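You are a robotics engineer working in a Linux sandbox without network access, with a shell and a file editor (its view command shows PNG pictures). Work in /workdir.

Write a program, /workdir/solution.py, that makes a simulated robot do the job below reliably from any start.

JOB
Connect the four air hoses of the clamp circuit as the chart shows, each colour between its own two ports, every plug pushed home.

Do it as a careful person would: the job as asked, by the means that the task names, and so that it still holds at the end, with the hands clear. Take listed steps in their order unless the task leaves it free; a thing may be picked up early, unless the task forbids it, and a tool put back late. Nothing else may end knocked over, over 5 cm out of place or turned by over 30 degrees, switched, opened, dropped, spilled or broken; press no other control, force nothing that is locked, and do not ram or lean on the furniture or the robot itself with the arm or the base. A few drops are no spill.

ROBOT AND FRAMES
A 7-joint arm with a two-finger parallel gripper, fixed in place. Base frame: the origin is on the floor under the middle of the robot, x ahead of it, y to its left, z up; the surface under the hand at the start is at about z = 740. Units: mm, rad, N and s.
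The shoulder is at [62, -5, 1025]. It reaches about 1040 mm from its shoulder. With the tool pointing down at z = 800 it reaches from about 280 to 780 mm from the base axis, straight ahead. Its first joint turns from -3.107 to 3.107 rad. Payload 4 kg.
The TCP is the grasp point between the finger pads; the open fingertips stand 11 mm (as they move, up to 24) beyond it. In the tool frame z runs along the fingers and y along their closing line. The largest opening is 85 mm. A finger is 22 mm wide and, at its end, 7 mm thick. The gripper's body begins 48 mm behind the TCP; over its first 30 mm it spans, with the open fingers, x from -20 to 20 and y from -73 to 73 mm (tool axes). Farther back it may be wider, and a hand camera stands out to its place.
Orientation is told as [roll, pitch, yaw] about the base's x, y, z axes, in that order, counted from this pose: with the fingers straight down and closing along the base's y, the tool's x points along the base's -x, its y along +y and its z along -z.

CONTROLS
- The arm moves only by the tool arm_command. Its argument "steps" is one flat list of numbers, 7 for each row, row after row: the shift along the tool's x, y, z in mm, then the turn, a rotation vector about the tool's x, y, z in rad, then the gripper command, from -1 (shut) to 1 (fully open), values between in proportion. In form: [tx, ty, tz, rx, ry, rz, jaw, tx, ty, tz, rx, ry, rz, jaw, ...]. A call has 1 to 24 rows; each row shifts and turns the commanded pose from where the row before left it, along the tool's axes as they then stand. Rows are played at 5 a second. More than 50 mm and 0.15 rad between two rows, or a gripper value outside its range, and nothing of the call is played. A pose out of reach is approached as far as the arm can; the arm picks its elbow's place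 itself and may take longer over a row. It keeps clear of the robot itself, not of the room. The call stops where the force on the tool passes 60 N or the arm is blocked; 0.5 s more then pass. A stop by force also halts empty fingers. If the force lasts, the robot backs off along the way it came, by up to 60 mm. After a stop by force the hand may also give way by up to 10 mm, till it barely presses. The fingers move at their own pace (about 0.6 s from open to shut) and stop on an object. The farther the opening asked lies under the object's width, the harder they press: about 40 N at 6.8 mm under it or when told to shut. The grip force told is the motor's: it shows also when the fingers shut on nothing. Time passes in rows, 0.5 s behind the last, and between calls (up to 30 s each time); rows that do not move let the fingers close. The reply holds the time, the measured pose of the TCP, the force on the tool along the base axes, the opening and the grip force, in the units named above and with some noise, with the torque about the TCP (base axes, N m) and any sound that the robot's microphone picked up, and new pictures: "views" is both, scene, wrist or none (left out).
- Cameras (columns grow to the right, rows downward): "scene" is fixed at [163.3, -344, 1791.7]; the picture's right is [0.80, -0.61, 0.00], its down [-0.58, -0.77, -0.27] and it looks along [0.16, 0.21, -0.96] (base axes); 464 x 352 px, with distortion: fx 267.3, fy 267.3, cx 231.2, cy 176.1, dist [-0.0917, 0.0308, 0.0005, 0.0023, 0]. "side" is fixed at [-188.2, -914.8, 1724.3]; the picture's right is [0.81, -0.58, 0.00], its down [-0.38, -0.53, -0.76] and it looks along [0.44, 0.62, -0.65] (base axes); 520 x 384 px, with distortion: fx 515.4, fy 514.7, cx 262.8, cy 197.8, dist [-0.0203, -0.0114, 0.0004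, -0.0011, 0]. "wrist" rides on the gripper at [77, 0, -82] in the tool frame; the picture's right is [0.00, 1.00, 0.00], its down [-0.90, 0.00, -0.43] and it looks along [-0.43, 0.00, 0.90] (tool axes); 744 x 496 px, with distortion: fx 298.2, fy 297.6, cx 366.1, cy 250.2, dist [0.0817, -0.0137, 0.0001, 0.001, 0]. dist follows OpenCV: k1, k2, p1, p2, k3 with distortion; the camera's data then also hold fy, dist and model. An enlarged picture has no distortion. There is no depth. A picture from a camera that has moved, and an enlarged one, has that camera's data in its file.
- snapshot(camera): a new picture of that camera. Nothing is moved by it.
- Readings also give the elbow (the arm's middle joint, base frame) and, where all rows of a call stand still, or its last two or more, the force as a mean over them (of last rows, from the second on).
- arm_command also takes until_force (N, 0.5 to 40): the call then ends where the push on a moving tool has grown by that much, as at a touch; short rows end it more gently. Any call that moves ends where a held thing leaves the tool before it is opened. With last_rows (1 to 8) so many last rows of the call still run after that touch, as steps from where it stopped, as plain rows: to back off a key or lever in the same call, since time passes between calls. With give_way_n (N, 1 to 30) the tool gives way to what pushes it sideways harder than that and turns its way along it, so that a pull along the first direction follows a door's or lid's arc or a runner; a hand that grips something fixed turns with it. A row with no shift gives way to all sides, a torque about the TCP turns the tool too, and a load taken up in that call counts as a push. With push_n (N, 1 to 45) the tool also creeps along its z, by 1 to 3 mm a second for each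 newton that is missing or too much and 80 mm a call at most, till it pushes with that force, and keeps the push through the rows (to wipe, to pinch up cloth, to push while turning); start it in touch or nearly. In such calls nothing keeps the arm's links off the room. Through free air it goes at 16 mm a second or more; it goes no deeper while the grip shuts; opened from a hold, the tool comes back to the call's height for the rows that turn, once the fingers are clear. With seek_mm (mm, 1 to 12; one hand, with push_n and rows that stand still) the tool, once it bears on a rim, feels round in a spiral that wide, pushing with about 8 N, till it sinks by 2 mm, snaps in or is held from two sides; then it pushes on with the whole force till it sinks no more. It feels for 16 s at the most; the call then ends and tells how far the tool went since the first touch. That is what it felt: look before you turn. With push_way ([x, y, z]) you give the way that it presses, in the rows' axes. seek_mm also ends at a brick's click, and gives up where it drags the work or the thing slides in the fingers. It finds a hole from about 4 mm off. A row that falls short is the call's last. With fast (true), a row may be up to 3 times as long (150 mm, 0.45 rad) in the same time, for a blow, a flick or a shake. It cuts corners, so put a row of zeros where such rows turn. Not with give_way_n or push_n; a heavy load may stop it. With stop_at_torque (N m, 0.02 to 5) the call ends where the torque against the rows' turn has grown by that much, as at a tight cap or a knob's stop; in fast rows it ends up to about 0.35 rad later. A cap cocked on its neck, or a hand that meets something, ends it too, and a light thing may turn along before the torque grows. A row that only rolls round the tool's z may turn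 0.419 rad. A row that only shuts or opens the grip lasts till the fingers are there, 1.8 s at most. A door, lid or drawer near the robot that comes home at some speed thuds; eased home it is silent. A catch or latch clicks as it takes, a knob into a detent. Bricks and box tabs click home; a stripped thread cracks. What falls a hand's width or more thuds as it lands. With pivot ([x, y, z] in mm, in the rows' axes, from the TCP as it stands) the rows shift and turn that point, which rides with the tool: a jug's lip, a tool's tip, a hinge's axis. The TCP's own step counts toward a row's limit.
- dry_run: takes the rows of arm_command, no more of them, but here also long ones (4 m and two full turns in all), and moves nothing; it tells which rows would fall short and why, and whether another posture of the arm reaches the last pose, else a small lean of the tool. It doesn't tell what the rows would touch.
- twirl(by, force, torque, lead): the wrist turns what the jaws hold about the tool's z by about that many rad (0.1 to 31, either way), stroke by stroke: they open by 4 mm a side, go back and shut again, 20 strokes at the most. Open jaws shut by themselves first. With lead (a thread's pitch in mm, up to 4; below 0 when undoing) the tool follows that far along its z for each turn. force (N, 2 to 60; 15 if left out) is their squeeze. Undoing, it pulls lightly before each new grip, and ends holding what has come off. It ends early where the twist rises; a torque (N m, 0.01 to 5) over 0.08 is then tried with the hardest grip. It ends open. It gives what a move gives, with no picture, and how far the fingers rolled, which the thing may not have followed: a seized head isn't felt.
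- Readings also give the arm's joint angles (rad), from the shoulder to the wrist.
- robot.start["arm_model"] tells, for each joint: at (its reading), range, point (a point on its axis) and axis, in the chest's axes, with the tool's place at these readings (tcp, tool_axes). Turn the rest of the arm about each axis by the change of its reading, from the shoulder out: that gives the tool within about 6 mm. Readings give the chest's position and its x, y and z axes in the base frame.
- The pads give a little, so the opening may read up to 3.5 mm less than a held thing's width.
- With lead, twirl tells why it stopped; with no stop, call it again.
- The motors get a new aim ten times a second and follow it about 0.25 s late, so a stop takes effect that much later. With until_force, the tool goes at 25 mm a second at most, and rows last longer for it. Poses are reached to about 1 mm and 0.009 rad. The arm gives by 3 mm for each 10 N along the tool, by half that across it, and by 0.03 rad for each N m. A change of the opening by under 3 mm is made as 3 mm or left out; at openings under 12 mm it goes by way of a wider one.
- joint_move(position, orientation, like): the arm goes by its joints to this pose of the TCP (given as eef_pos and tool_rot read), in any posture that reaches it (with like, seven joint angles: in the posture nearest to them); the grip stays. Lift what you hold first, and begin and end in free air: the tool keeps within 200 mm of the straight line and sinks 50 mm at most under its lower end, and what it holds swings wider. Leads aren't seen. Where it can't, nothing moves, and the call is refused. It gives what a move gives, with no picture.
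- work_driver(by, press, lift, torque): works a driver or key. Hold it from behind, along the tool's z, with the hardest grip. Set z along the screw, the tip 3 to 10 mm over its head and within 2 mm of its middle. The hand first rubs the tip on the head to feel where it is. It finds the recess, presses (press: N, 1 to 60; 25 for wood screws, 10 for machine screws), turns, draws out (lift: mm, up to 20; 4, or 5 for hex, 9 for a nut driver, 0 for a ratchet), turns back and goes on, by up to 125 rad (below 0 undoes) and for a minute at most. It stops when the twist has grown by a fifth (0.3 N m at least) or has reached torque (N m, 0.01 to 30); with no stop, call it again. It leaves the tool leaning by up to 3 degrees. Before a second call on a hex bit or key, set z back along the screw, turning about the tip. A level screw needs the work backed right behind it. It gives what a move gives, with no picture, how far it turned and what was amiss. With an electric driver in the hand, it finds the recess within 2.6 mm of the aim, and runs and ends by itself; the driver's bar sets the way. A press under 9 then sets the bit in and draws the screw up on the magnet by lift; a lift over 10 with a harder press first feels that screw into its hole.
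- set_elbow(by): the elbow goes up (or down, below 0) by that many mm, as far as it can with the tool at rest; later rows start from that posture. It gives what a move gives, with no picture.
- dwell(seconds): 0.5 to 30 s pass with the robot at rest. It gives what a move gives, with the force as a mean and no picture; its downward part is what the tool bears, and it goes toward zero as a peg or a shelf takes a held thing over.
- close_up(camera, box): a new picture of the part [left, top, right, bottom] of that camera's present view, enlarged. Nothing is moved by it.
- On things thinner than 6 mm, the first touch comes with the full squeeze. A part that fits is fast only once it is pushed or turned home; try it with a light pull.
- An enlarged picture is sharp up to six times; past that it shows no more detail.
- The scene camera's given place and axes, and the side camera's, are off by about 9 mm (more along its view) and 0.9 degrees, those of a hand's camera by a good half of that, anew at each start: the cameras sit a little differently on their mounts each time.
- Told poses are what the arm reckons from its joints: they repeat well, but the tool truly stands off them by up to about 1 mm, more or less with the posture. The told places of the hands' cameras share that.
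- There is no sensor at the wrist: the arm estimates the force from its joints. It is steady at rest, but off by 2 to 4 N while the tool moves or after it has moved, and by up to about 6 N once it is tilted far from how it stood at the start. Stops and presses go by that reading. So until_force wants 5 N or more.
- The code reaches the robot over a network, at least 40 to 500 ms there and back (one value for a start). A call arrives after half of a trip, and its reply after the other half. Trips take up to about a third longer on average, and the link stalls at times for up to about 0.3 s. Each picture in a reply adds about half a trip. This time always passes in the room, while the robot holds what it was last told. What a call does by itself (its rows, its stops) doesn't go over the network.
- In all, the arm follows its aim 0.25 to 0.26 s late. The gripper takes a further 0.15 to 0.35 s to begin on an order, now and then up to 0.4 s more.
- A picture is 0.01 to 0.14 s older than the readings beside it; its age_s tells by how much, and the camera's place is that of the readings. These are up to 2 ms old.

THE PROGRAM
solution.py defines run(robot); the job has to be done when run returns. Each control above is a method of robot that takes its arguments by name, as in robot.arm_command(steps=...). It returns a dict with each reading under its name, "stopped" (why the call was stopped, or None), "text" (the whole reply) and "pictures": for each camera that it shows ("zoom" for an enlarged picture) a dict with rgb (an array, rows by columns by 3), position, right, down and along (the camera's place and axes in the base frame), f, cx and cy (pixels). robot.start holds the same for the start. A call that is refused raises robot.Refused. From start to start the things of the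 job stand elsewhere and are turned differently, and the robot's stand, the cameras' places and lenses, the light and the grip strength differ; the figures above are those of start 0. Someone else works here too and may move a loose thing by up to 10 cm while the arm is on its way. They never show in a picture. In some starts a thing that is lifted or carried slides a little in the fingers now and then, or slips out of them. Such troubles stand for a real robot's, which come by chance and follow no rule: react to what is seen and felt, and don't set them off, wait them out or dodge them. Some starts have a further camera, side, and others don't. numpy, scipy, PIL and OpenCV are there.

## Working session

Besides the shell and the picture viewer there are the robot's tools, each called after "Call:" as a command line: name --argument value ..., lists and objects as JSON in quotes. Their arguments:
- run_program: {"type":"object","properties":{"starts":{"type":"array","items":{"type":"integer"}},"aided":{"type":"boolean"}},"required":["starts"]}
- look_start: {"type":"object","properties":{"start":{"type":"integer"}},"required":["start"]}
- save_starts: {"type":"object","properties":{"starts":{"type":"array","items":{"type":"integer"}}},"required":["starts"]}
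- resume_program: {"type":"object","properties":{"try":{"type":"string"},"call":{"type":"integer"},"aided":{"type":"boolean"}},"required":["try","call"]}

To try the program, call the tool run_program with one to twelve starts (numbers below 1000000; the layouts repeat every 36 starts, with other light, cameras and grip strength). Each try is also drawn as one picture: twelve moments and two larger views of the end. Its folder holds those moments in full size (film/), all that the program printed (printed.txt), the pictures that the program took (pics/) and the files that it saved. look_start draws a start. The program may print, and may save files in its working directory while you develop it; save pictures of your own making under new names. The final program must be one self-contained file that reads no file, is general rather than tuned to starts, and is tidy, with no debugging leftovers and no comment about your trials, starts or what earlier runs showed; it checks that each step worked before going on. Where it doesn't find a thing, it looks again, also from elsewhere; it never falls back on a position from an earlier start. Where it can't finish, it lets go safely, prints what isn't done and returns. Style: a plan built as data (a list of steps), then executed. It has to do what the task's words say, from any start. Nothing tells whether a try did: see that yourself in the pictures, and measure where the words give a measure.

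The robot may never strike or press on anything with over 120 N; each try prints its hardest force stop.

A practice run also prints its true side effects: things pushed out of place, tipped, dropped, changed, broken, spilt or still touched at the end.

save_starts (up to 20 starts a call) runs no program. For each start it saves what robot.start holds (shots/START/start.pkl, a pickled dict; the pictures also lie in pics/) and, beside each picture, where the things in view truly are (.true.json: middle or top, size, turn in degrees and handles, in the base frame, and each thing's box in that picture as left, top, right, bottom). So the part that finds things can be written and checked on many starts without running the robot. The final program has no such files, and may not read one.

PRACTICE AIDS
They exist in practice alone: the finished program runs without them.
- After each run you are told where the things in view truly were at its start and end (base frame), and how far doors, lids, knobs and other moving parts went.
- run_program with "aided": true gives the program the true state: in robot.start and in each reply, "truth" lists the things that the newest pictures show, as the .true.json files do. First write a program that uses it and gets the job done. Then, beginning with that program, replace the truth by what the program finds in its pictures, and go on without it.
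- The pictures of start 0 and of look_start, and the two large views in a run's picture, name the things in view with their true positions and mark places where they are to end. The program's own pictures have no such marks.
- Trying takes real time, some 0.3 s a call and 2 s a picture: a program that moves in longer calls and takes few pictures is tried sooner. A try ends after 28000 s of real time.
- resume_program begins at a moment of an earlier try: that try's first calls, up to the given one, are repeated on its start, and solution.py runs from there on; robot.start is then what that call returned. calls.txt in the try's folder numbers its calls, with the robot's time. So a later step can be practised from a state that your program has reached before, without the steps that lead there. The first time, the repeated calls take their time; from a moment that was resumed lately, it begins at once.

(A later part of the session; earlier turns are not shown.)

```bash
cd /workdir && cat src/d_room.py src/e_arm.py
```

```text
# ------------------------------------------------------------------ room for the hand
PAD_HALF = 11.0
HOLD_OPENING, GRIP_OPENING, WIDE_OPENING = 15.0, 25.0, 85.0


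def fingertip(opening):
    """How far the fingertips stand beyond the TCP."""
    return 24.2 - 57.15 + np.sqrt(57.15 ** 2 - (opening / 2 - 5) ** 2)


def hand_boxes(opening):
    """The hand as boxes in the tool frame; the first four are the fingers."""
    half, tip = opening / 2, fingertip(opening)
    paired = [((-PAD_HALF, PAD_HALF), (half, half + 7.5), (tip - 36, tip)),
              ((-7, 7), (half + 7.5, half + 14), (tip - 36, tip - 6)),
              ((-15, 15), (half + 1, half + 35), (-30, tip - 36)),
              ((-19, 19), (9, 50 + 0.6 * half), (-48, -30))]
    boxes = [(x, tuple(sorted(sign * np.array(y))), z) for x, y, z in paired for sign in (1, -1)]
    return boxes + [((-20, 20), (-63 - 0.24 * half, 63 + 0.24 * half), (-78, -48)),
                    ((-20, 20), (-46, 46), (-97, -78)),
                    ((-38, 38), (-18, 18), (-270, -97)), ((-29, 29), (-29, 29), (-270, -97)),
                    ((-18, 18), (-38, 38), (-270, -97)),
                    ((-54, -30), (-18, 18), (-122, -80)),
                    ((37, 70), (-6, 6), (-128, -103)), ((63, 101), (-18, 18), (-122, -82)),
                    ((35, 79), (-46, 46), (-168, -136))]


def skin(boxes, spacing):
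    """Points all over the boxes' faces."""
    points = []
    for box in boxes:
        lines = [np.linspace(low, high, int(np.ceil((high - low) / spacing)) + 1) for low, high in box]
        grid = np.array(list(itertools.product(*lines)))
        points.append(grid[((grid == grid.min(axis=0)) | (grid == grid.max(axis=0))).any(axis=1)])
    return np.concatenate(points)


@functools.cache
def hand_skin(opening):
    boxes = hand_boxes(opening)
    return skin(boxes[:4], 6), skin(boxes[4:], 15)


def box_distance(points, box):
    low, high = np.array(box, float).T
    out = np.maximum(low - points, points - high)
    return np.linalg.norm(out.clip(0), axis=-1) + out.max(axis=-1).clip(None, 0)


def rod_distance(points, a, b):
    share = ((points - a) @ (b - a) / np.sum((b - a) ** 2)).clip(0, 1)
    return np.linalg.norm(points - a - share[..., None] * (b - a), axis=-1)


def brushing(cloud, poses, opening):
    """For each tool pose, how many of these hose points the fingers and the rest of the hand meet."""
    cloud = cloud[box_distance(cloud, list(zip(poses[:, :3, 3].min(axis=0), poses[:, :3, 3].max(axis=0)))) < 190]
    local = np.einsum("nji,nkj->nki", poses[:, :3, :3], cloud - poses[:, None, :3, 3])
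    local[..., 1] = np.abs(local[..., 1])
    fingers = ((-PAD_HALF, PAD_HALF), (8, opening / 2 + 8), (-12, fingertip(opening)))
    rest = np.min([box_distance(local, box) for box in hand_boxes(opening)[4:] if box[1][1] > 0], axis=0)
    return (box_distance(local, fingers) < 3).sum(axis=1), (rest < 2).sum(axis=1)


class Room:
    """What the hand has to keep clear of."""

    REACH = 40.0                          # distances are told up to this

    def __init__(self, board, ports, column):
        self.board, self.ports, self.column = board, ports, column
        self.bench = board[2, 3]
        self.seated = {}                  # port name -> colour
        self.loose = []                   # plugs lying about, other than the one wanted
        self.hoses = {colour: np.zeros((0, 3)) for colour in HUES}

    def cloud(self, but=None):
        """The points on all hoses but this one."""
        return np.concatenate([points for colour, points in self.hoses.items() if colour != but])

    def home(self, port):
        """A plug as it stands when it is home in this port."""
        return Plug(self.ports[port] + SLEEVE_HALF * UP, -UP)

    def stands_in(self, plug, port):
        return rod_distance(plug.middle, *self.home(port).at([-10, 15])) < 8

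    def is_open(self, points, rim=-30):
        """Whether these places are on the bench, this far from its edges, and not hidden by the chart."""
        x, y, _ = np.moveaxis(carried(inverse(self.board), points), -1, 0)
        on_chart = (x > CHART_FOOT[0]) & (y > CHART_SPAN[0] - 40) & (y < CHART_SPAN[1] + 40)
        return (box_distance(np.stack([x, y], axis=-1), BENCH) < -rim) & ~on_chart

    def settled(self, plug, radius=SLEEVE_RADIUS):
        """The plug laid flat on the bench if it was measured nearly so."""
        if plug.middle[2] - self.bench - radius > 1.2 or abs(plug.axis[2]) > 0.2:
            return plug
        return Plug(np.r_[plug.middle[:2], self.bench + radius], plug.axis * [1, 1, 0])

    def distance(self, points, bench=True):
        """From each point to the nearest solid thing."""
        local = carried(inverse(self.board), points)
        nearest = np.minimum(self.REACH, local[..., 2]) if bench else np.full(local.shape[:-1], self.REACH)
        slope = np.subtract(CHART_TOP, CHART_FOOT)
        along, out = unit(slope), unit([-slope[1], slope[0]])
        side = local[..., ::2] - CHART_FOOT
        on_chart = np.stack([side @ along, local[..., 1], side @ out], axis=-1)
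        nearest = np.minimum(nearest, box_distance(on_chart, ((0, np.hypot(*slope)), CHART_SPAN, (-60, 0))))
        nearest = np.minimum(nearest, rod_distance(points, self.column * [1, 1, 0], self.column) - 75)
        low = local[..., 2] < 100 + self.REACH
        found, inside, outside = nearest[low], local[low], points[low]
        for box in BLOCKS:
            found = np.minimum(found, box_distance(inside, box))
        for a, b in itertools.pairwise(SUPPLY_LINE):
            found = np.minimum(found, rod_distance(inside, a, b) - 5)
        for plug in self.loose + [self.home(port) for port in self.seated]:
            found = np.minimum(found, rod_distance(outside, plug.at(-17), plug.at(19)) - SLEEVE_RADIUS)
        nearest[low] = found
        return nearest

    def clearance(self, poses, opening):
        """For each tool pose, how far the fingers (bench aside) and the rest are from solid things."""
        fingers, rest = (np.einsum("nij,kj->nki", poses[:, :3, :3], points) + poses[:, None, :3, 3]
                         for points in hand_skin(opening))
        under = fingers[..., 2].min(axis=1) < self.bench - 0.5
        return np.where(under, -1, self.distance(fingers, False).min(axis=1)), self.distance(rest).min(axis=1)

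    def arm_clearance(self, places):
        """How far forearm and wrist are from solid things, from the joints' places."""
        shares = np.linspace(0, 1, 5)[:, None]
        points = np.concatenate([places[:, None, a] + shares * (places[:, None, b] - places[:, None, a])
                                 for a, b in ((3, 5), (5, 6))], axis=1)
        around = 52 * np.concatenate([np.eye(3), -np.eye(3), unit(corners([(-1, 1)] * 3))])
        return self.distance(points[:, :, None] + around).min(axis=(1, 2))


# ------------------------------------------------------------------ moving and looking
SWIVELS = np.array([0.0, 0.45, -0.45, 0.9, -0.9])
SIGHT = unit([-0.2, 0.0, 1.0])            # tool frame: the middle of what the camera sees past the fingers


class Arm:
    """The robot's controls in terms of poses."""

    def __init__(self, robot):
        self.robot, self.reading = robot, robot.start
        self.joints = Kinematics(robot.start)
        self.opening = WIDE_OPENING
        self.fix, self.offsets = np.eye(4), np.zeros(7)       # errors of the camera's mount and of the joints
        first = View(robot.start["pictures"]["wrist"])
        self.mount, self.picture_size = inverse(self.tool) @ first.told, first.size
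        self.lens = robot.start["pictures"]["wrist"]

    @property
    def stray(self):
        return self.joints.stray(self.q[None], self.offsets)[0]

    @property
    def tool(self):
        return self.stray @ tool_pose(self.reading)

    @property
    def q(self):
        return np.array(self.reading["joint angles"], float)

    @property
    def force(self):
        return np.array(self.reading["contact_force"], float)

    def play(self, rows, **options):
        jaw = float(np.clip(2 * self.opening / WIDE_OPENING - 1, -1, 1))
        self.reading = self.robot.arm_command(steps=[float(x) for row in rows for x in (*row, jaw)], **options)
        return self.reading

    def grip(self, opening):
        self.opening = opening
        self.play(np.zeros((1, 6)))

    @property
    def held_back(self):
        """Whether something in the way ended the last move."""
        return any(word in (self.reading["stopped"] or "") for word in ("force", "blocked"))

    def heard(self, sound):
        return any(line.startswith("heard") and sound in line for line in self.reading["text"].splitlines())

    def row(self, shift):
        """The row for a shift that is given in the base frame."""
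        return np.r_[shift @ self.tool[:3, :3], 0, 0, 0]

    def rows_to(self, poses):
        before = np.concatenate([self.tool[None], poses[:-1]])
        back = before[:, :3, :3].transpose(0, 2, 1)
        return np.hstack([np.einsum("nij,nj->ni", back, poses[:, :3, 3] - before[:, :3, 3]),
                          turn_of(back @ poses[:, :3, :3])])

    def move(self, *way, stride=30.0, touch=None):
        """Through these poses by rows. Tells whether the tool got there; touch (N) ends it early."""
        options = {"until_force": touch} if touch else {}
        steps = cut_up([self.tool, *way], stride, min(0.141, stride / 200))
        for part in np.array_split(steps, -(-len(steps) // 20)):
            part = np.concatenate([cut_up([self.tool, part[0]], 48, 0.145), part[1:]])
            self.play([*self.rows_to(part), np.zeros(6)], **options)
            far, turned = gap(self.tool, part[-1])
            if self.reading["stopped"] or far > 6 or turned > 0.06:
                return False
        return True

    def swing(self, q):
        """To this posture by the joints; by rows along the same way if that is refused."""
        goal = self.joints.forward(q[None])[0][0]
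        try:
            self.reading = self.robot.joint_move(
                position=goal[:3, 3].tolist(), like=q.tolist(),
                orientation=Rotation.from_matrix(goal[:3, :3] @ TOOL_DOWN).as_euler("xyz").tolist())
        except self.robot.Refused:
            return self.move(*self.joints.forward(np.linspace(self.q, q, 12)[1:])[0])
        return not self.reading["stopped"] and gap(self.tool, goal)[0] < 10

    def look(self):
        return View(self.robot.snapshot(camera="wrist")["pictures"]["wrist"], self.fix, self.stray, self.q)

    def look_closely(self, point, radius):
        """An enlarged picture of what lies within this radius of the point."""
        view = View(self.lens)
        view.camera = self.tool @ self.mount @ self.fix
        half = np.array([1.5, 1.0]) * max(42.0, radius * view.f[0] / view.depth(point))
        half = np.minimum(half, self.picture_size / 2)
        middle = view.pixels(point).clip(half, self.picture_size - half)
        box = [int(x) for x in (*(middle - half), *(middle + half))]
        return View(self.robot.close_up(camera="wrist", box=box)["pictures"]["zoom"], self.fix, self.stray)

    def tool_in(self, view):
        """The tool's pose when this picture was taken."""
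        return view.told @ inverse(self.mount)

    def sight_pose(self, target, direction, distance, roll):
        """The tool pose that looks at the target along this direction; roll is where the picture's top lies."""
        direction = unit(direction)
        top = across(direction, heading(roll))
        axes = (np.stack([top, np.cross(direction, top), direction], axis=1)
                @ np.stack([np.cross([0, 1, 0], SIGHT), [0, 1, 0], SIGHT]))
        return pose(axes, target - distance * direction - axes @ self.mount[:3, 3])
```

```bash
cd /workdir && cat src/f_plan.py
```

```text
# ------------------------------------------------------------------ planning
HOVER, HIGH = 32.0, 110.0                 # the last look before a grasp; the way down to it
LEAN_COSTS = {35: 0.0, 45: 0.1, 55: 0.6, 70: 0.2, 90: 0.0, 110: 0.2}   # degrees between fingers and plug
SEATING_LEANS = (35, 45, 55)
AZIMUTHS = np.radians(np.arange(-180, 180, 15))
HANG, HANG_OUT = 250.0, 55.0              # how far a free plug hangs under its upright mate, and away from the hand
TOUCHDOWN = 205.0                         # how far from its mate's port that plug is set down
# How that plug may come to lie: distance from the port, bearing and heading off the planned ones.
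LANDINGS = [(175, 0, 0), (150, 0, 0.3), (150, 0, -0.3), (170, 0.1, 0.65), (170, -0.1, -0.65)]
SPOTS = [*itertools.product((-105, 185), range(-420, 330, 45)),        # free bench round the board
         *itertools.product((-50, 5, 60, 115), (-420, -375, -330, 235, 280, 325))]
OVER_PORT = 45.0                          # a carried plug arrives this far over its home
LEG = 5                                   # poses for each leg of a way

# The tool's way from the grasp on; the port it ends at, if any; where a loose plug will then lie.
Move = collections.namedtuple("Move", "way grasp port spot")
# A route for a plug: stations(plug, azimuth of the hand); where its mate will lie, if that is loose; the
# bearing of the mate from the port; and how far that bearing turns on the way, if the mate is home.
Route = collections.namedtuple("Route", "cost port stations spot outward sweep")


def held_plug(lean, bite):
    """A plug in the tool frame whose axis passes this far inside the pads' leading corner."""
    sin, cos = np.sin(np.radians(lean)), np.cos(np.radians(lean))
    axis, inward = np.array([sin, 0, cos]), np.array([cos, 0, -sin])
    on_axis = np.array([-np.copysign(PAD_HALF, cos), 0, fingertip(HOLD_OPENING)]) + bite * inward
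    on_pads = bite * abs(cos) / -sin, min(bite * sin / abs(cos), (2 * PAD_HALF - bite * abs(cos)) / sin)
    return Plug(on_axis + (np.sign(cos) * np.mean(on_pads) + 2 * (lean in SEATING_LEANS)) * axis, axis)


def pose_holding(held, plug, side):
    """The tool pose that puts the held plug here, with the camera to this side of it."""
    inward = across(held.axis, np.array([held.axis[2], 0, -held.axis[0]]))
    side = across(plug.axis, side)
    axes = (np.stack([plug.axis, side, np.cross(plug.axis, side)], axis=1)
            @ np.stack([held.axis, inward, np.cross(held.axis, inward)]))
    return pose(axes, plug.middle - axes @ held.middle)


class Grasp:
    """A way to take a plug, or its hose stub mm behind it; side is where the camera is."""

    def __init__(self, plug, lean, bite, side, stub=0.0):
        self.plug, self.side, self.stub, self.held = plug, side, stub, held_plug(lean, bite)
        self.tool = pose_holding(self.held, plug, side)
        self.cost = 0.05 * (10 - bite) + LEAN_COSTS[lean] + 0.5 * abs(self.tool[2, 1]) + stub / 100
        self.q = self.q_high = None


def sides_of(plug):
    """Directions square to the plug from which a hand can come down on it."""
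    top, rolls = across(plug.axis), AZIMUTHS[:, None]
    sides = np.cos(rolls) * top + np.sin(rolls) * np.cross(plug.axis, top)
    return sides[np.abs(np.cross(sides, plug.axis)[:, 2]) < 0.6]


def raised(poses, height):
    poses = np.array(poses)
    poses[..., 2, 3] += height
    return poses


def backed(tools, distance):
    """Tool poses drawn back upwards in the plane between the fingers."""
    tools = np.array(tools)
    closing = tools[..., :3, 1]
    tools[..., :3, 3] += distance * unit(UP - closing * closing[..., 2:])
    return tools


def azimuth_of(tool, held):
    """To which side of the plug the hand is once the plug is stood upright the shortest way."""
    stand = Rotation.align_vectors([-UP], [tool[:3, :3] @ held.axis])[0].as_matrix()
    return bearing(-stand @ tool[:3, 2])


def both_ways(angle):
    """The turns, of up to 4 rad, that come to this angle."""
    short = wrap(angle)
    return [way for way in (short, short - np.copysign(2 * np.pi, short)) if abs(way) < 4]


def winding(route, azimuth, swing):
    """How far the hose ends up wound round a hand that starts at this azimuth; at 0 it falls away from it."""
    if route.sweep is None:
        return wrap(route.outward - azimuth - swing - np.pi)
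    return wrap(route.outward - route.sweep - azimuth - np.pi) + route.sweep - swing


def carry_way(grasp, route, azimuth, swing):
    """Tool poses that take the held plug through the route's stations.

    A station is a place for the plug, how far it is upright by then and how far it is swung."""
    stand = Rotation.align_vectors([-UP], [grasp.plug.axis])[0].as_rotvec()
    stations = [(grasp.plug.middle, 0, 0), (grasp.plug.middle + 45 * UP, 0, 0), *route.stations(grasp.plug, azimuth)]
    table = np.array([[*place, upright, swung] for place, upright, swung in stations])
    table = np.concatenate([np.linspace(a, b, LEG + 1)[1:] for a, b in zip(table, table[1:])])
    way = np.tile(np.eye(4), (len(table), 1, 1))
    way[:, :3, :3] = turn(table[:, 4:] * swing * UP) @ turn(table[:, 3:4] * stand) @ grasp.tool[:3, :3]
    way[:, :3, 3] = table[:, :3] - way[:, :3, :3] @ grasp.held.middle
    return way


class Planner:
    """Grasps and ways for one hose. It shuns what it has tried since the last plug went home."""

    def __init__(self, room, joints, colour, ports):
        self.room, self.joints, self.colour, self.ports = room, joints, colour, ports
        self.forget()

    def forget(self):
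        self.rounds = 0                   # plans asked for
        self.taken = []                   # grasps
        self.laid = []                    # spots
        self.seatings = []                # ports and the hand's azimuth there

    @property
    def free_ports(self):
        return [port for port in self.ports if port not in self.room.seated]

    @property
    def anchor(self):
        """Where the hose leaves its seated plug, or None."""
        return next((self.room.home(port).at(FERRULE_END) for port in self.ports if port in self.room.seated), None)

    def next_move(self, plugs):
        """Seats one of the loose plugs; else lays one where it is easier to take; else drags the hose there."""
        self.rounds += 1
        fresh = [plug for plug in plugs if sum(plug.off(g.plug)[0] < 10 for g in self.taken) < 2]
        move = (self.seating(self.plug_grasps(fresh, plugs, SEATING_LEANS))
                or self.shifting(self.plug_grasps(fresh, plugs, LEAN_COSTS))
                or self.shifting(self.hose_grasps(plugs)))
        if move is None:
            raise Trouble("it lies where it cannot be taken")
        self.taken.append(move.grasp)
        if move.port:
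            self.seatings.append((move.port, bearing(-move.way[-1, :3, 2])))
        else:
            self.laid.append(move.spot)
        return move

    # ---- grasps
    def workable(self, grasps, cloud):
        """Those of the grasps that are free and in reach, one for each posture, cheapest first."""
        room, joints = self.room, self.joints
        grasps = [g for g in grasps if g.tool[2, 2] < -0.45]
        for g in grasps:
            g.cost += sum(far < 10 and turned < 0.35 for far, turned in (gap(g.tool, old.tool) for old in self.taken))
        tools = np.array([g.tool for g in grasps]).reshape(-1, 4, 4)
        for back, opening in ((0, GRIP_OPENING), (0, HOLD_OPENING), (14, GRIP_OPENING), (HOVER, GRIP_OPENING),
                              (65, GRIP_OPENING)):
            if not grasps:
                return []
            fingers, rest = room.clearance(backed(tools, back), opening)
            pinched, brushed = brushing(cloud, backed(tools, back), opening)
            costs = (0.06 * (5 - fingers).clip(0) + 0.03 * (12 - rest).clip(0)
                     + 0.25 * pinched.clip(0, 4) + 0.02 * brushed.clip(0, 15))
            for g, cost in zip(grasps, costs):
                g.cost += cost
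            free = (fingers > 0.5) & (rest > 4)
            grasps, tools = list(itertools.compress(grasps, free)), tools[free]
        found = []
        ways = raised(np.repeat(backed(tools, HOVER)[:, None], 4, axis=1), np.linspace(0, HIGH, 4))
        for swivel in SWIVELS if grasps else []:
            low, margin = joints.solve(tools, swivel)
            trail, on_the_way = joints.follow(low, ways)
            margin = np.minimum(margin, on_the_way)
            free = (margin > 0.08) & (room.arm_clearance(joints.forward(low)[1]) > 8)
            for i in np.nonzero(free)[0]:
                g = copy.copy(grasps[i])
                g.q, g.q_high = low[i], trail[i, -1]
                g.cost += 0.3 * abs(swivel) + 3 * max(0, 0.3 - margin[i])
                found.append(g)
        return sorted(found, key=lambda g: g.cost)

    def acceptable(self, grasps, others):
        """The workable grasps, with these plugs in the way too; the more rounds, the less choosy."""
        loose, self.room.loose = self.room.loose, self.room.loose + others
        grasps = self.workable(grasps, self.room.cloud())
        self.room.loose = loose
        return [g for g in grasps if g.cost < 1.5 + 0.5 * self.rounds + g.stub / 100]

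    def plug_grasps(self, wanted, plugs, leans):
        grasps = []
        for plug in wanted:
            grasps += self.acceptable([Grasp(plug, *how) for how in itertools.product(leans, (7, 10), sides_of(plug))],
                                      [mate for mate in plugs if mate is not plug])
        return sorted(grasps, key=lambda g: g.cost)

    def hose_grasps(self, plugs):
        """Grasps on the hose near a loose plug, or near where it runs out of sight."""
        cloud, anchor, grasps = self.room.hoses[self.colour], self.anchor, []
        if not len(cloud):
            return []
        farthest = cloud[np.linalg.norm(cloud - (cloud.mean(axis=0) if anchor is None else anchor), axis=1).argmax()]
        ends = [plug.at(FERRULE_END) for plug in plugs] or [farthest]
        for middle, direction in stretches(cloud):
            to_end = min((end - middle for end in ends), key=np.linalg.norm)
            hold = self.room.settled(Plug(middle, direction * np.copysign(1, direction @ to_end)), HOSE_RADIUS)
            stub = np.linalg.norm(to_end) - FERRULE_END + (0 if plugs else 30)
            if 40 < stub < (170 if anchor is None else 130):
                grasps += [Grasp(hold, *how, stub) for how in itertools.product((70, 90, 110), (2, 7), sides_of(hold))]
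        return self.acceptable(grasps, plugs)

    def ease(self, plugs):
        """For each of these lying plugs, the cost of the best plain leaning grasp (3 if there is none)."""
        costs = {id(plug): 3.0 for plug in plugs}
        grasps = [Grasp(plug, lean, 7, UP) for plug in plugs for lean in (35, 45)]
        for g in self.workable(grasps, self.room.cloud(but=self.colour)):
            costs[id(g.plug)] = min(costs[id(g.plug)], g.cost)
        return np.array(list(costs.values()))

    def clutter(self, a, b):
        """A cost for the other hoses round the line from a to b."""
        return 0.03 * min(30, np.sum(rod_distance(self.room.cloud(but=self.colour), a, b) < 40))

    def first_workable(self, options):
        """Of (cost, function for the way, move) the cheapest that the arm can follow without touching anything."""
        room, joints = self.room, self.joints
        options = sorted(options, key=lambda option: option[0])
        for start in range(0, min(len(options), 2000), 100):
            costs, makers, moves = zip(*options[start:start + 100])
            ways = np.array([make() for make in makers])
            trails, margins = joints.follow(np.array([move.grasp.q for move in moves]), ways)
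            for i in np.argsort(costs + 3 * (0.3 - margins).clip(0)):
                if margins[i] > 0.08 and room.arm_clearance(joints.forward(trails[i])[1]).min() > 8:
                    fingers, rest = room.clearance(ways[i, 2:-3], HOLD_OPENING)
                    if fingers.min() > 1 and rest.min() > 5:
                        return moves[i]._replace(way=ways[i])
        return None

    # ---- to a port
    def seat_costs(self, held, port):
        """What it costs to push the held plug home with the hand at each azimuth (inf: no room)."""
        room, cloud = self.room, self.room.cloud(but=self.colour)
        tools = np.array([pose_holding(held, room.home(port), heading(a)) for a in AZIMUTHS])
        cost = np.zeros(len(tools))
        for height, back, opening in ((-2, 0, HOLD_OPENING), (0, 0, GRIP_OPENING), (0, 25, GRIP_OPENING),
                                      (25, 0, HOLD_OPENING)):
            poses = raised(tools, height)
            poses[:, :3, 3] -= back * poses[:, :3, 2]
            fingers, rest = room.clearance(poses, opening)
            pinched, brushed = brushing(cloud, poses, opening)
            cost += 0.06 * (12 - rest).clip(0) + 0.15 * pinched.clip(0, 6) + 0.03 * brushed.clip(0, 20)
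            cost[(fingers < -4) | (rest < 5)] = np.inf
        over = room.home(port).at(-10)
        in_sight = np.concatenate([cloud, *[room.home(other).at(np.linspace(-25, 0, 6)) for other in room.seated]])
        cost += [0.1 * min(7, np.sum(rod_distance(in_sight, over, over + 125 * heading(a)) < 25)) for a in AZIMUTHS]
        for old_port, azimuth in self.seatings:
            cost += (old_port == port) & (np.abs(wrap(AZIMUTHS - azimuth)) < 0.5)
        return cost

    def arrival(self, port, height):
        home = self.room.home(port).middle
        return [(home + height * UP, 1, 1), (home + OVER_PORT * UP, 1, 1), (home, 1, 1)]

    def tethered_stations(self, port, halfway, plug, _):
        """For a plug whose mate is home: up, across and down."""
        bench = self.room.bench
        return [(np.r_[plug.middle[:2], max(bench + 130, plug.middle[2] + 55)], 0.3, 0),
                (np.r_[halfway[:2], bench + 190], 0.8, 0.5), *self.arrival(port, 110)]

    def tethered_routes(self, plug):
        """For a plug whose mate is home: routes that pass the mate on either side."""
        port, = self.free_ports
        first, last = self.anchor - plug.middle, self.anchor - self.room.ports[port]
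        routes = []
        for sweep in both_ways(bearing(last) - bearing(first)):
            radius = max(70, np.cos(sweep / 2) * np.linalg.norm([first[:2], last[:2]], axis=1).mean())
            halfway = self.anchor - radius * heading(bearing(first) + sweep / 2)
            stations = functools.partial(self.tethered_stations, port, halfway)
            routes.append(Route(0.3 * max(0, abs(sweep) - np.pi), port, stations, None, bearing(last), sweep))
        return routes

    def laying_stations(self, port, tip, early, swung, plug, azimuth):
        """Up till the mate hangs free (early: how far along by then), across, down with it at tip, and to the port."""
        start, foot = (np.r_[place[:2], self.room.bench] for place in (plug.middle, self.room.ports[port]))
        down = tip + HANG_OUT * heading(azimuth)
        return [(start + 0.3 * early * (down - start) + 200 * UP, 0.4, 0.2 * swung),
                (start + early * (down - start) + (HANG + 150) * UP, 0.8, swung), (down + (HANG + 150) * UP, 1, 0.9),
                (down + HANG * UP, 1, 1), ((down + foot) / 2 + 190 * UP, 1, 1), *self.arrival(port, 75)]

    def laying_routes(self):
        """For a free hose: routes on which its other plug comes to lie on the bench, easy to take."""
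        room, ranked = self.room, []
        for port in self.ports:
            foot = np.r_[room.ports[port][:2], room.bench]
            angles = [a for a in np.radians(np.arange(0, 360, 10)) if room.is_open(foot + TOUCHDOWN * heading(a), 32)
                      and room.distance(foot + np.outer((165, TOUCHDOWN), heading(a)), False).min() > 30]
            mates = [Plug(foot + far * heading(a + aside) + SLEEVE_RADIUS * UP, heading(a + turned))
                     for a in angles for far, aside, turned in LANDINGS]
            room.seated[port] = self.colour
            costs = self.ease(mates).reshape(-1, len(LANDINGS)).mean(axis=1)
            del room.seated[port]
            for a, cost, spot in zip(angles, costs, mates[::len(LANDINGS)]):
                ranked.append((cost + self.clutter(spot.at(-110), spot.at(30)), port, a, spot, foot))
        routes = []
        for cost, port, angle, spot, foot in sorted(ranked, key=lambda entry: entry[0]):
            if all(route.port != port or abs(wrap(route.outward - angle)) > 0.6 for route in routes):
                for extra, early, swung in ((0, 0, 0), (0.1, 0, 0.6), (0.3, 0.5, 0.6)):
                    stations = functools.partial(self.laying_stations, port, foot + TOUCHDOWN * heading(angle), early, swung)
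                    routes.append(Route(cost + extra, port, stations, spot, angle, None))
        return routes

    def finishing(self, port, height):
        """A grasp on the plug that stands in this port, so far above its home."""
        self.rounds += 1
        room, cloud = self.room, self.room.cloud()
        plug = Plug(room.home(port).at(-np.clip(height, 3, 7)), -UP)
        del room.seated[port]
        grasps = self.workable([Grasp(plug, lean, 7, heading(a)) for lean in SEATING_LEANS for a in AZIMUTHS],
                               cloud[rod_distance(cloud, plug.at(-25), plug.at(20)) > 13])
        room.seated[port] = self.colour
        if not grasps:
            raise Trouble(f"its plug in {port} cannot be taken")
        self.taken.append(grasps[0])
        return grasps[0]

    def seating(self, grasps):
        """The cheapest move that takes a plug to a free port."""
        if not grasps:
            return None
        routes = self.laying_routes() if self.anchor is None else self.tethered_routes(grasps[0].plug)
        options, known = [], {}
        for grasp, route in itertools.product(grasps[:14], routes):
            key = (route.port, *grasp.held.middle)
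            if key not in known:
                known[key] = self.seat_costs(grasp.held, route.port)
            start = azimuth_of(grasp.tool, grasp.held)
            for azimuth, cost in zip(AZIMUTHS, known[key] + grasp.cost + route.cost):
                for swing in both_ways(azimuth - start):
                    wound = abs(winding(route, start, swing))
                    if np.isfinite(cost) and wound < 3.3:
                        options.append((cost + 0.15 * abs(swing) + 0.5 * max(0, wound - 1.2),
                                        functools.partial(carry_way, grasp, route, azimuth, swing),
                                        Move(None, grasp, route.port, route.spot)))
        return self.first_workable(options)

    # ---- to a better place on the bench
    def shift_way(self, grasp, spot):
        """Tool poses that lay a plug on the spot: stem first if it is held itself, else trailing its hose."""
        level = Rotation.align_vectors([unit(grasp.plug.axis * [1, 1, 0])], [grasp.plug.axis])[0].as_matrix()
        axes = turn(wrap(bearing(spot.axis) - bearing(grasp.plug.axis)) * UP) @ level @ grasp.tool[:3, :3]
        laid, top = pose(axes, spot.at(-grasp.stub) - axes @ grasp.held.middle), 125 + 0.8 * grasp.stub
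        way = [grasp.tool, backed(grasp.tool, 45), raised(grasp.tool, max(55, top - grasp.plug.middle[2] + spot.middle[2]))]
        if grasp.stub:
            ahead = shifted(laid, (grasp.stub + 25) * spot.axis)
            way += [raised(ahead, top), raised(ahead, grasp.stub + 20), raised(laid, 20), raised(laid, 8)]
        else:
            way += [shifted(laid, top * UP - 50 * spot.axis), raised(laid, 30), raised(laid, 1.5)]
        way = np.concatenate([between(A, B, np.arange(1, LEG + 1) / LEG) for A, B in zip(way, way[1:])])
        if grasp.stub and self.anchor is not None:
            out = way[:, :3, 3] + way[:, :3, :3] @ grasp.held.middle - self.anchor
            tether = max(HOSE_LENGTH - 20 - 1.2 * grasp.stub, np.linalg.norm(grasp.plug.middle - self.anchor))
            way[:, :3, 3] -= unit(out) * (np.linalg.norm(out, axis=1, keepdims=True) - tether).clip(0)
        return way

    def shifting(self, grasps):
        """The cheapest move that lays a plug where it is easy to take."""
        if not grasps:
            return None
        room, anchor = self.room, self.anchor
        spots = [Plug([x, y, SLEEVE_RADIUS], heading(a)).moved(room.board) for x, y in SPOTS for a in AZIMUTHS[::2]]
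        if anchor is None:
            spots = [spot for spot in spots if spot.off(grasps[0].plug)[0] < 300]
        else:
            spots = [spot for spot in spots
                     if np.linalg.norm(out := spot.at(FERRULE_END) - anchor) < 190 and unit(out) @ spot.axis > -0.2]
        spots = [spot for spot in spots if room.distance(spot.middle[None], False)[0] >= room.REACH]
        costs, options = self.ease(spots), []
        for spot, cost in zip(spots, costs):
            beside = [c for other, c in zip(spots, costs) if other.off(spot)[0] < 1 and other.off(spot)[1] < 0.6]
            cost += np.mean(beside) + self.clutter(spot.at(-90), spot.at(30))
            cost += sum(far < 50 and turned < 0.8 for far, turned in map(spot.off, [grasps[0].plug, *self.laid]))
            for g in grasps[:8]:
                far, turned = g.plug.off(spot)
                options.append((g.cost + cost + far / 300 + 0.25 * turned, functools.partial(self.shift_way, g, spot),
                                Move(None, g, None, spot)))
        return self.first_workable(options)
```

```bash
cd /workdir && cat src/g_job.py
```

```text
# ------------------------------------------------------------------ the job
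PUSH_LIMIT, SNAG = 48.0, 15.0             # N: the hardest push on a plug, the hardest pull on a hose
ON_SLEEVE, ON_HOSE = (12.5, 17.0), (1.0, 7.0)                          # what the opening reads
TRIES = 10                                # moves for each plug


class Job:
    """The steps of the job and what is known about the bench."""

    def __init__(self, robot):
        self.arm = Arm(robot)
        self.joints = self.arm.joints
        self.column = self.joints.points[1]
        self.room = None
        self.colours = None               # a hose's two ports -> its colour
        self.taken = self.held = None     # the gripped plug in the tool frame, when taken and when last seen
        self.trail = []                   # tool poses since the last pick
        self.hints = {}                   # colour -> where its loose plugs were last

    # ---- getting about
    def travel(self, q, exactly=True):
        """Over the things on the bench to this posture."""
        arm, room = self.arm, self.room
        count = 2 + int(np.abs(q - arm.q).max() / 0.12)
        line = self.joints.forward(np.linspace(arm.q, q, count))[0]
        line[0] = arm.tool
        for height in (200, 170, 140) if room else ():
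            over = line.copy()
            over[:, 2, 3] = over[:, 2, 3].clip(room.bench + height)
            way = cut_up([line[0], *over, line[-1]], 45, 0.14)
            trail, margin = self.joints.follow(arm.q[None], way[None])
            if (margin[0] > min(0.02, self.joints.margin(arm.q) - 0.02) and np.abs(trail[0, -1] - q).max() < 1.3
                    and np.min(room.clearance(way[2::2], arm.opening), initial=99) > 15
                    and room.arm_clearance(self.joints.forward(trail[0])[1]).min() > 8):
                arm.move(*way, stride=46)
                break
        if gap(arm.tool, line[-1])[0] > 10 or np.abs(arm.q - q).max() > (0.15 if exactly else 0.7):
            if not arm.swing(q):
                raise Trouble("the arm did not get where it was sent")

    def go_to_see(self, target, lean, distance, roll=None):
        """Brings the camera to look at the target, leaning from straight down. Tells whether it can."""
        rolls = (bearing(target - self.column) if roll is None else roll) + np.array([0, 0.4, -0.4, 0.9, -0.9])
        for share in (1.0, 0.7, 0.4):
            direction = unit(share * np.r_[lean, 0] - UP)
            goals = np.array([self.arm.sight_pose(target, direction, distance, r) for r in rolls])
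            if self.room and self.room.seated:
                goals[:, :3, 3] += np.outer((self.room.bench + 190 - goals[:, 2, 3]).clip(0), direction / direction[2])
            options = []
            for swivel in SWIVELS:
                q, margin = self.joints.solve(goals, swivel)
                cost = np.abs(rolls - rolls[0]) + abs(swivel) + 3 * (0.3 - margin).clip(0)
                options += [(cost[i], i, q[i]) for i in np.nonzero(margin > 0.08)[0]]
            for _, i, q in sorted(options, key=lambda option: option[0]):
                if not self.room or np.min(self.room.clearance(goals[i:i + 1], self.arm.opening)) > 25:
                    self.travel(q, exactly=False)
                    return True
        return False

    def withdraw(self):
        """Opens the fingers a little and takes the hand up, clear of the hoses."""
        arm = self.arm
        arm.grip(GRIP_OPENING)
        if self.room and (rise := self.room.bench + 190 - arm.tool[2, 3]) > 0:
            arm.move(backed(arm.tool, 25), raised(arm.tool, max(30, rise)), stride=15)

    # ---- the board
    def survey(self):
        """Finds the board and calibrates the hand camera on its ports."""
        ahead = 0.5 * bearing(self.arm.tool[:3, 3]) - 0.2
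        for turned, radius in itertools.product((0, -0.6, 0.6, -1.2, 1.2), (460, 600)):
            if self.go_to_see(radius * heading(ahead + turned) + BENCH_Z * UP, (0, 0), 400):
                views = [self.arm.look()]
                board, count = match_board(ring_places(views[0], BENCH_Z + PORT_HEIGHT))
                if count >= 5 and self.measure_board(board, views):
                    return
                self.room = None
        raise Trouble("the board was not found")

    def measure_board(self, board, views):
        self.room = Room(board, {}, self.column)
        for place, lean, distance, roll in SURVEY_VIEWS:
            if self.go_to_see(carried(board, place), board[:2, :2] @ lean, distance, bearing(board[:3, 0]) + roll):
                views.append(self.arm.look())
        result = calibrate(views, board, self.joints)
        if result is None:
            return False
        self.arm.fix, self.arm.offsets, board, ports = result
        self.room = room = Room(board, ports, self.column)
        for colour in HUES:
            self.take_hint(colour, views[::-1])
            flat = np.concatenate([view.at_height(Tint(view, colour, board).ridge(), room.bench + HOSE_RADIUS)
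                                   for view in views[-2:]])
            room.hoses[colour] = thinned(flat[room.is_open(flat, 10) & (room.distance(flat, False) > 15)])
        return True

    def read_chart(self):
        """Learns from the chart's legend which colour goes between which ports."""
        board = self.room.board
        middle = carried(board, np.mean(list(LEGEND.values()), axis=0))
        for lean, distance in itertools.product(((0.4, 0), (0.4, 0.4), (0.4, -0.4)), (330, 420)):
            if self.go_to_see(middle, board[:2, :2] @ lean, distance, bearing(board[:3, 0])):
                self.colours = read_legend(self.arm.look(), board)
                if self.colours:
                    return
        raise Trouble("the chart could not be read")

    # ---- finding plugs
    def take_hint(self, colour, views):
        """Notes where the first of the views that shows loose plugs of this colour has them."""
        room = self.room
        for view in views:
            pixels = Tint(view, colour, room.board).blobs(room.bench + 10)
            for port in room.seated:
                seated = room.home(port).middle
                pixels = pixels[np.linalg.norm(pixels - view.pixels(seated), axis=1) * view.depth(seated) / view.f[0] > 13]
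            places = view.at_height(pixels, room.bench + 10)
            if len(places := places[room.is_open(places)]):
                self.hints[colour] = places[np.linalg.norm(places - places[0], axis=1) < 150].mean(axis=0)
                return True
        return False

    def observe(self, target, slant=0.33):
        """Looks at the target from three sides and learns how the hoses lie there. Gives each colour's tints."""
        room, out, views = self.room, (target - self.column)[:2], []
        for angle in (2.1, 0, -2.1):
            lean = unit(out) * np.clip((np.linalg.norm(out) - 520) / 800, -0.3, 0.3)
            if self.go_to_see(target, lean + slant * heading(bearing(out) + angle)[:2], 300):
                views.append(self.arm.look_closely(target, 150))
        tints = {colour: [Tint(view, colour, room.board) for view in views] for colour in HUES}
        for colour, cloud in room.hoses.items() if len(views) > 1 else ():
            in_sight = np.all([view.shows(view.pixels(cloud)) for view in views], axis=0)
            cloud = np.r_[cloud[~in_sight], hose_points(tints[colour], room.board)]
            room.hoses[colour] = cloud[room.is_open(cloud)]
        return tints

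    def loose_plugs(self, tints):
        room = self.room
        return [room.settled(plug) for plug in find_plugs(tints, room.board)
                if not any(room.stands_in(plug, port) for port in room.seated)]

    def locate(self, colour, anchor):
        """The loose plugs of this colour, none if only its hose is seen, and the pictures' tints."""
        room = self.room
        for search in [None, None, *SEARCH_VIEWS]:
            if search and self.go_to_see(carried(room.board, search), (0, 0), 420):
                self.take_hint(colour, [self.arm.look()])
            if colour not in self.hints:
                continue
            tints = self.observe(self.hints.pop(colour))
            if plugs := self.loose_plugs(tints[colour])[:2 if anchor is None else 1]:
                self.hints[colour] = np.mean([plug.middle for plug in plugs], axis=0)
                room.loose = [plug for other in HUES if other != colour for plug in self.loose_plugs(tints[other])]
                for plug in plugs:
                    cloud = room.hoses[colour]
                    room.hoses[colour] = cloud[rod_distance(cloud, plug.at(-15), plug.at(20)) > 13]
                return plugs, tints[colour]
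            if not search:
                self.take_hint(colour, [tint.view for tint in tints[colour]])
        if anchor is not None:
            self.observe(anchor)
        if len(cloud := room.hoses[colour]) < 20:
            raise Trouble("it was not found")
        self.observe(cloud.mean(axis=0))
        return [], []

    def inspect(self, planner):
        """Tells whether both plugs of a hose are home. One that stands too high is pushed again."""
        room, colour = self.room, planner.colour
        tints = self.observe(np.mean([room.home(port).middle for port in planner.ports], axis=0), slant=0.95)[colour]
        if not tints:
            raise Trouble("its ports cannot be looked at")
        for port in planner.ports:
            height = height_over(room.home(port), tints)
            if height is None:
                self.hints[colour] = room.home(port).middle
                del room.seated[port]
                raise Trouble(f"its plug is not in {port}")
            if height > 2.8:
                grasp = planner.finishing(port, height)
                self.pick(colour, grasp)
                self.push_home(colour, grasp, port, False)
                return False
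        return True

    # ---- handling a plug
    def pick(self, colour, grasp, tints=()):
        """Takes the hose or the plug; a plug that was found in these tints gets a last look from just over it."""
        arm, room = self.arm, self.room
        arm.opening = GRIP_OPENING
        self.travel(grasp.q_high)
        if not arm.move(backed(grasp.tool, HOVER), stride=25):
            raise Trouble("the way down to it is blocked")
        goal = backed(grasp.tool, -1.5 if grasp.stub else 0)
        if tints and not grasp.stub:
            close = Tint(arm.look_closely(grasp.plug.middle, 35), colour, room.board)
            plug, _ = fit_sleeve(grasp.plug, [*tints, close, close], (3, 1.5, 1))
            if agreement(plug, close) < 0.6:                  # nudged since the first look
                plug, _ = fit_sleeve(grasp.plug, [close], (6, 3, 1.5, 1), level=True)
            if agreement(plug, close) < 0.4 or plug.off(grasp.plug)[0] > 7:
                raise Trouble("the plug is not seen where it was")
            goal = pose_holding(grasp.held, room.settled(plug), grasp.side)
        arm.move(backed(goal, 14))
        arm.move(goal, stride=5, touch=8)
        if gap(arm.tool, goal)[0] > 4:
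            raise Trouble("the fingers met something on the way down")
        arm.grip(0)
        short = (goal[:3, 3] - arm.tool[:3, 3]) @ goal[:3, :3]
        self.held = self.taken = Plug(grasp.held.middle + short * [1, 0, 1], grasp.held.axis)
        self.check_grip(ON_HOSE if grasp.stub else ON_SLEEVE)
        self.trail = [arm.tool]
        room.hoses[colour] = np.zeros((0, 3))

    def check_grip(self, widths=ON_SLEEVE):
        if not widths[0] < self.arm.reading["grip_width"] < widths[1]:
            raise Trouble("it is not between the fingers as it should be")

    def carry(self, colour, grasp, way):
        """Along the way, as long as the grip holds and the hose runs free."""
        for leg in np.split(way, range(LEG - 2, len(way), LEG)):
            arrived = self.arm.move(*leg, stride=28, touch=SNAG)
            self.hints[colour] = np.r_[carried(self.arm.tool, grasp.held.middle)[:2], self.room.bench + 10]
            self.check_grip(ON_HOSE if grasp.stub else ON_SLEEVE)
            if not arrived:
                raise Trouble("it caught on something")
            self.trail += list(leg)

    def look_at_held(self, colour):
        """Measures the plug between the fingers. Gives the picture, or None if the plug is hidden."""
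        self.check_grip()
        view = self.arm.look_closely(carried(self.arm.tool, self.taken.at(9)), 42)
        held = measure_held(self.taken, self.arm.tool_in(view), Tint(view, colour, self.room.board))
        self.held = held or self.held
        return held and view

    def bore_in(self, view, port):
        """The port's place, moved onto the line on which the picture shows its bore."""
        place = self.room.ports[port]
        pixel = view and bore_pixel(view, brass(view), place, 3)
        if pixel is None:
            return place
        ray = view.rays([pixel])[0]
        return view.eye + ray * ((place - view.eye) @ ray)

    def press(self, bore):
        """Pushes straight down, taking out side forces. Tells whether it snapped and how deep the stem got."""
        arm, rest = self.arm, self.arm.force
        load, snapped = np.zeros(3), False
        for _ in range(24):
            step = np.r_[0.25 * load[:2], -4 if load[2] < 20 else -2]
            arm.play([arm.row(step / 2)] * 2 + [np.zeros(6)])
            load, snapped = arm.force - rest, arm.heard("snap")
            depth = bore[2] - carried(arm.tool, self.held.at(STEM_END))[2]
            missed = (load[2] > 12 and depth < 1) or (load[2] > 28 and depth < 4)
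            if snapped or missed or load[2] > PUSH_LIMIT or depth > STEM_LENGTH + 2.5 or arm.reading["stopped"]:
                break
        for _ in range(3):
            if abs(load[2]) > 4:
                arm.play([arm.row(load * [0.15, 0.15, 0.55] / 2)] * 2 + [np.zeros(6)])
                load = arm.force - rest
        return snapped, depth

    def stem_pose(self, place, side):
        """The tool pose with the held plug's stem ending here, and the plug as upright as there is room for."""
        for share in (1.0, 0.6, 0.3, 0.0):
            axis = share * self.held.axis + (1 - share) * self.taken.axis
            tool = pose_holding(Plug(self.held.at(STEM_END), axis), Plug(place, -UP), side)
            if self.room.clearance(raised(tool, -20)[None], HOLD_OPENING)[1][0] > 4:
                break
        return tool

    def insert(self, colour, port):
        """From over the port: aims the stem at the bore and pushes it in. Tells whether the plug snapped home."""
        arm, side, bore = self.arm, -self.arm.tool[:3, 2], self.room.ports[port]
        towards = unit(side * [1, 1, 0])
        self.look_at_held(colour)
        for further, aside in ((0, 0), (0, 0), (2.5, 0), (-2.5, 0), (5, 0), (-5, 0), (0, 2), (0, -2)):
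            arm.move(self.stem_pose(bore + 7 * UP, side), stride=12, touch=10)
            bore = self.bore_in(self.look_at_held(colour), port)
            aim = bore + further * towards + aside * np.cross(UP, towards) + 3 * UP
            for _ in range(3):
                if np.linalg.norm(carried(arm.tool, self.held.at(STEM_END)) - aim) > 0.8:
                    arm.move(self.stem_pose(aim, side))
            snapped, depth = self.press(bore)
            self.check_grip()
            if snapped:
                return True
            if depth > 4 and self.look_at_held(colour) is not None:
                sleeve = self.held.moved(arm.tool).at(SLEEVE_HALF) - bore
                if np.linalg.norm(sleeve[:2]) < 3.5 and sleeve[2] < STEM_LENGTH - 3:
                    return False
            arm.move(raised(arm.tool, max(0, depth) + 4), stride=12)
        raise Trouble("the stem did not find the bore")

    def push_home(self, colour, grasp, port, snapped):
        """With the stem in the bore: takes a new grip and pushes till the plug is home, then lets go."""
        arm, room, side = self.arm, self.room, -self.arm.tool[:3, 2]
        home, self.trail = room.home(port), []
        room.seated[port] = colour
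        for _ in range(3):
            if snapped:
                break
            seen = self.look_at_held(colour)
            short = carried(arm.tool, self.held.middle)[2] - home.middle[2] if seen else 5.0
            if short < 1.3:
                break
            arm.grip(GRIP_OPENING)
            arm.move(raised(pose_holding(grasp.held, home, side), min(short, 7)))
            arm.grip(0)
            self.taken = self.held = grasp.held
            self.check_grip()
            snapped, _ = self.press(room.ports[port])
        arm.grip(GRIP_OPENING)
        arm.move(shifted(arm.tool, 45 * side), stride=12)

    def lay_down(self, goal):
        self.arm.move(goal, stride=6, touch=8)
        self.trail = []

    def put_back(self, colour):
        """Takes what the fingers still hold back to where it lay."""
        if self.trail and self.arm.reading["grip_width"] > ON_HOSE[0]:
            start = self.trail[0]
            if self.arm.move(*self.trail[:0:-1], backed(start, 25), touch=SNAG):
                self.hints[colour] = start[:3, 3]
                self.lay_down(raised(start, 1))
        self.trail = []

    def advance(self, planner):
        """Brings a plug of the planner's hose home, or to a better place for that."""
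        colour = planner.colour
        plugs, tints = self.locate(colour, planner.anchor)
        for plug, port in itertools.product(plugs, planner.free_ports):
            if self.room.stands_in(plug, port) and abs(plug.axis[2]) > 0.9:
                self.room.seated[port] = colour
                return
        move = planner.next_move(plugs)
        self.pick(colour, move.grasp, tints)
        if move.port is None:
            self.carry(colour, move.grasp, move.way[2:-4])
            self.lay_down(move.way[-1])
        else:
            self.carry(colour, move.grasp, move.way[2:-LEG])
            self.push_home(colour, move.grasp, move.port, self.insert(colour, move.port))
            planner.forget()
        if move.spot:
            self.hints[colour] = move.spot.middle

    def connect(self, *ports):
        """Sees to it that the hose for these two ports has a plug home in each."""
        colour = self.colours[ports]
        planner = Planner(self.room, self.joints, colour, ports)
        for _ in range(2 * TRIES):
            try:
                if planner.free_ports:
                    self.advance(planner)
                elif self.inspect(planner):
                    return
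            except Trouble as trouble:
                print(f"{colour} hose: {trouble}")
                self.put_back(colour)
            self.withdraw()
            if planner.rounds >= TRIES:
                break
        raise Trouble(f"the {colour} hose is not connected")


# Looks at the board: place and lean in the board frame, the camera's distance and roll.
SURVEY_VIEWS = [((40, -40, 58), (0, 0), 230, 0), ((40, -40, 58), (0, 0.5), 230, 1.5), ((40, -40, 58), (0.5, 0), 230, 0),
                ((40, -40, 58), (0, -0.5), 230, -1.5), ((0, 220, 0), (0.1, 0), 360, 0), ((0, -320, 0), (0.1, 0), 360, 0)]
SEARCH_VIEWS = [(0, -50, 0), (0, -350, 0), (0, 250, 0), (150, -50, 0), (100, -500, 0), (100, 380, 0)]

# The second round looks at every hose again and mends what the later ones disturbed.
PLAN = [(Job.survey,), (Job.read_chart,), *[(Job.connect, *ports) for ports in 2 * [*LEGEND]], (Job.withdraw,)]


def run(robot):
    job, undone = Job(robot), {}
    for step in PLAN:
        action, *arguments = step
        try:
            action(job, *arguments)
            undone.pop(step, None)
        except Trouble as trouble:
            undone[step] = trouble
            if job.colours is None:
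                break
    print("Not done: " + "; ".join(map(str, undone.values())) if undone else "All four hoses are connected.")
```

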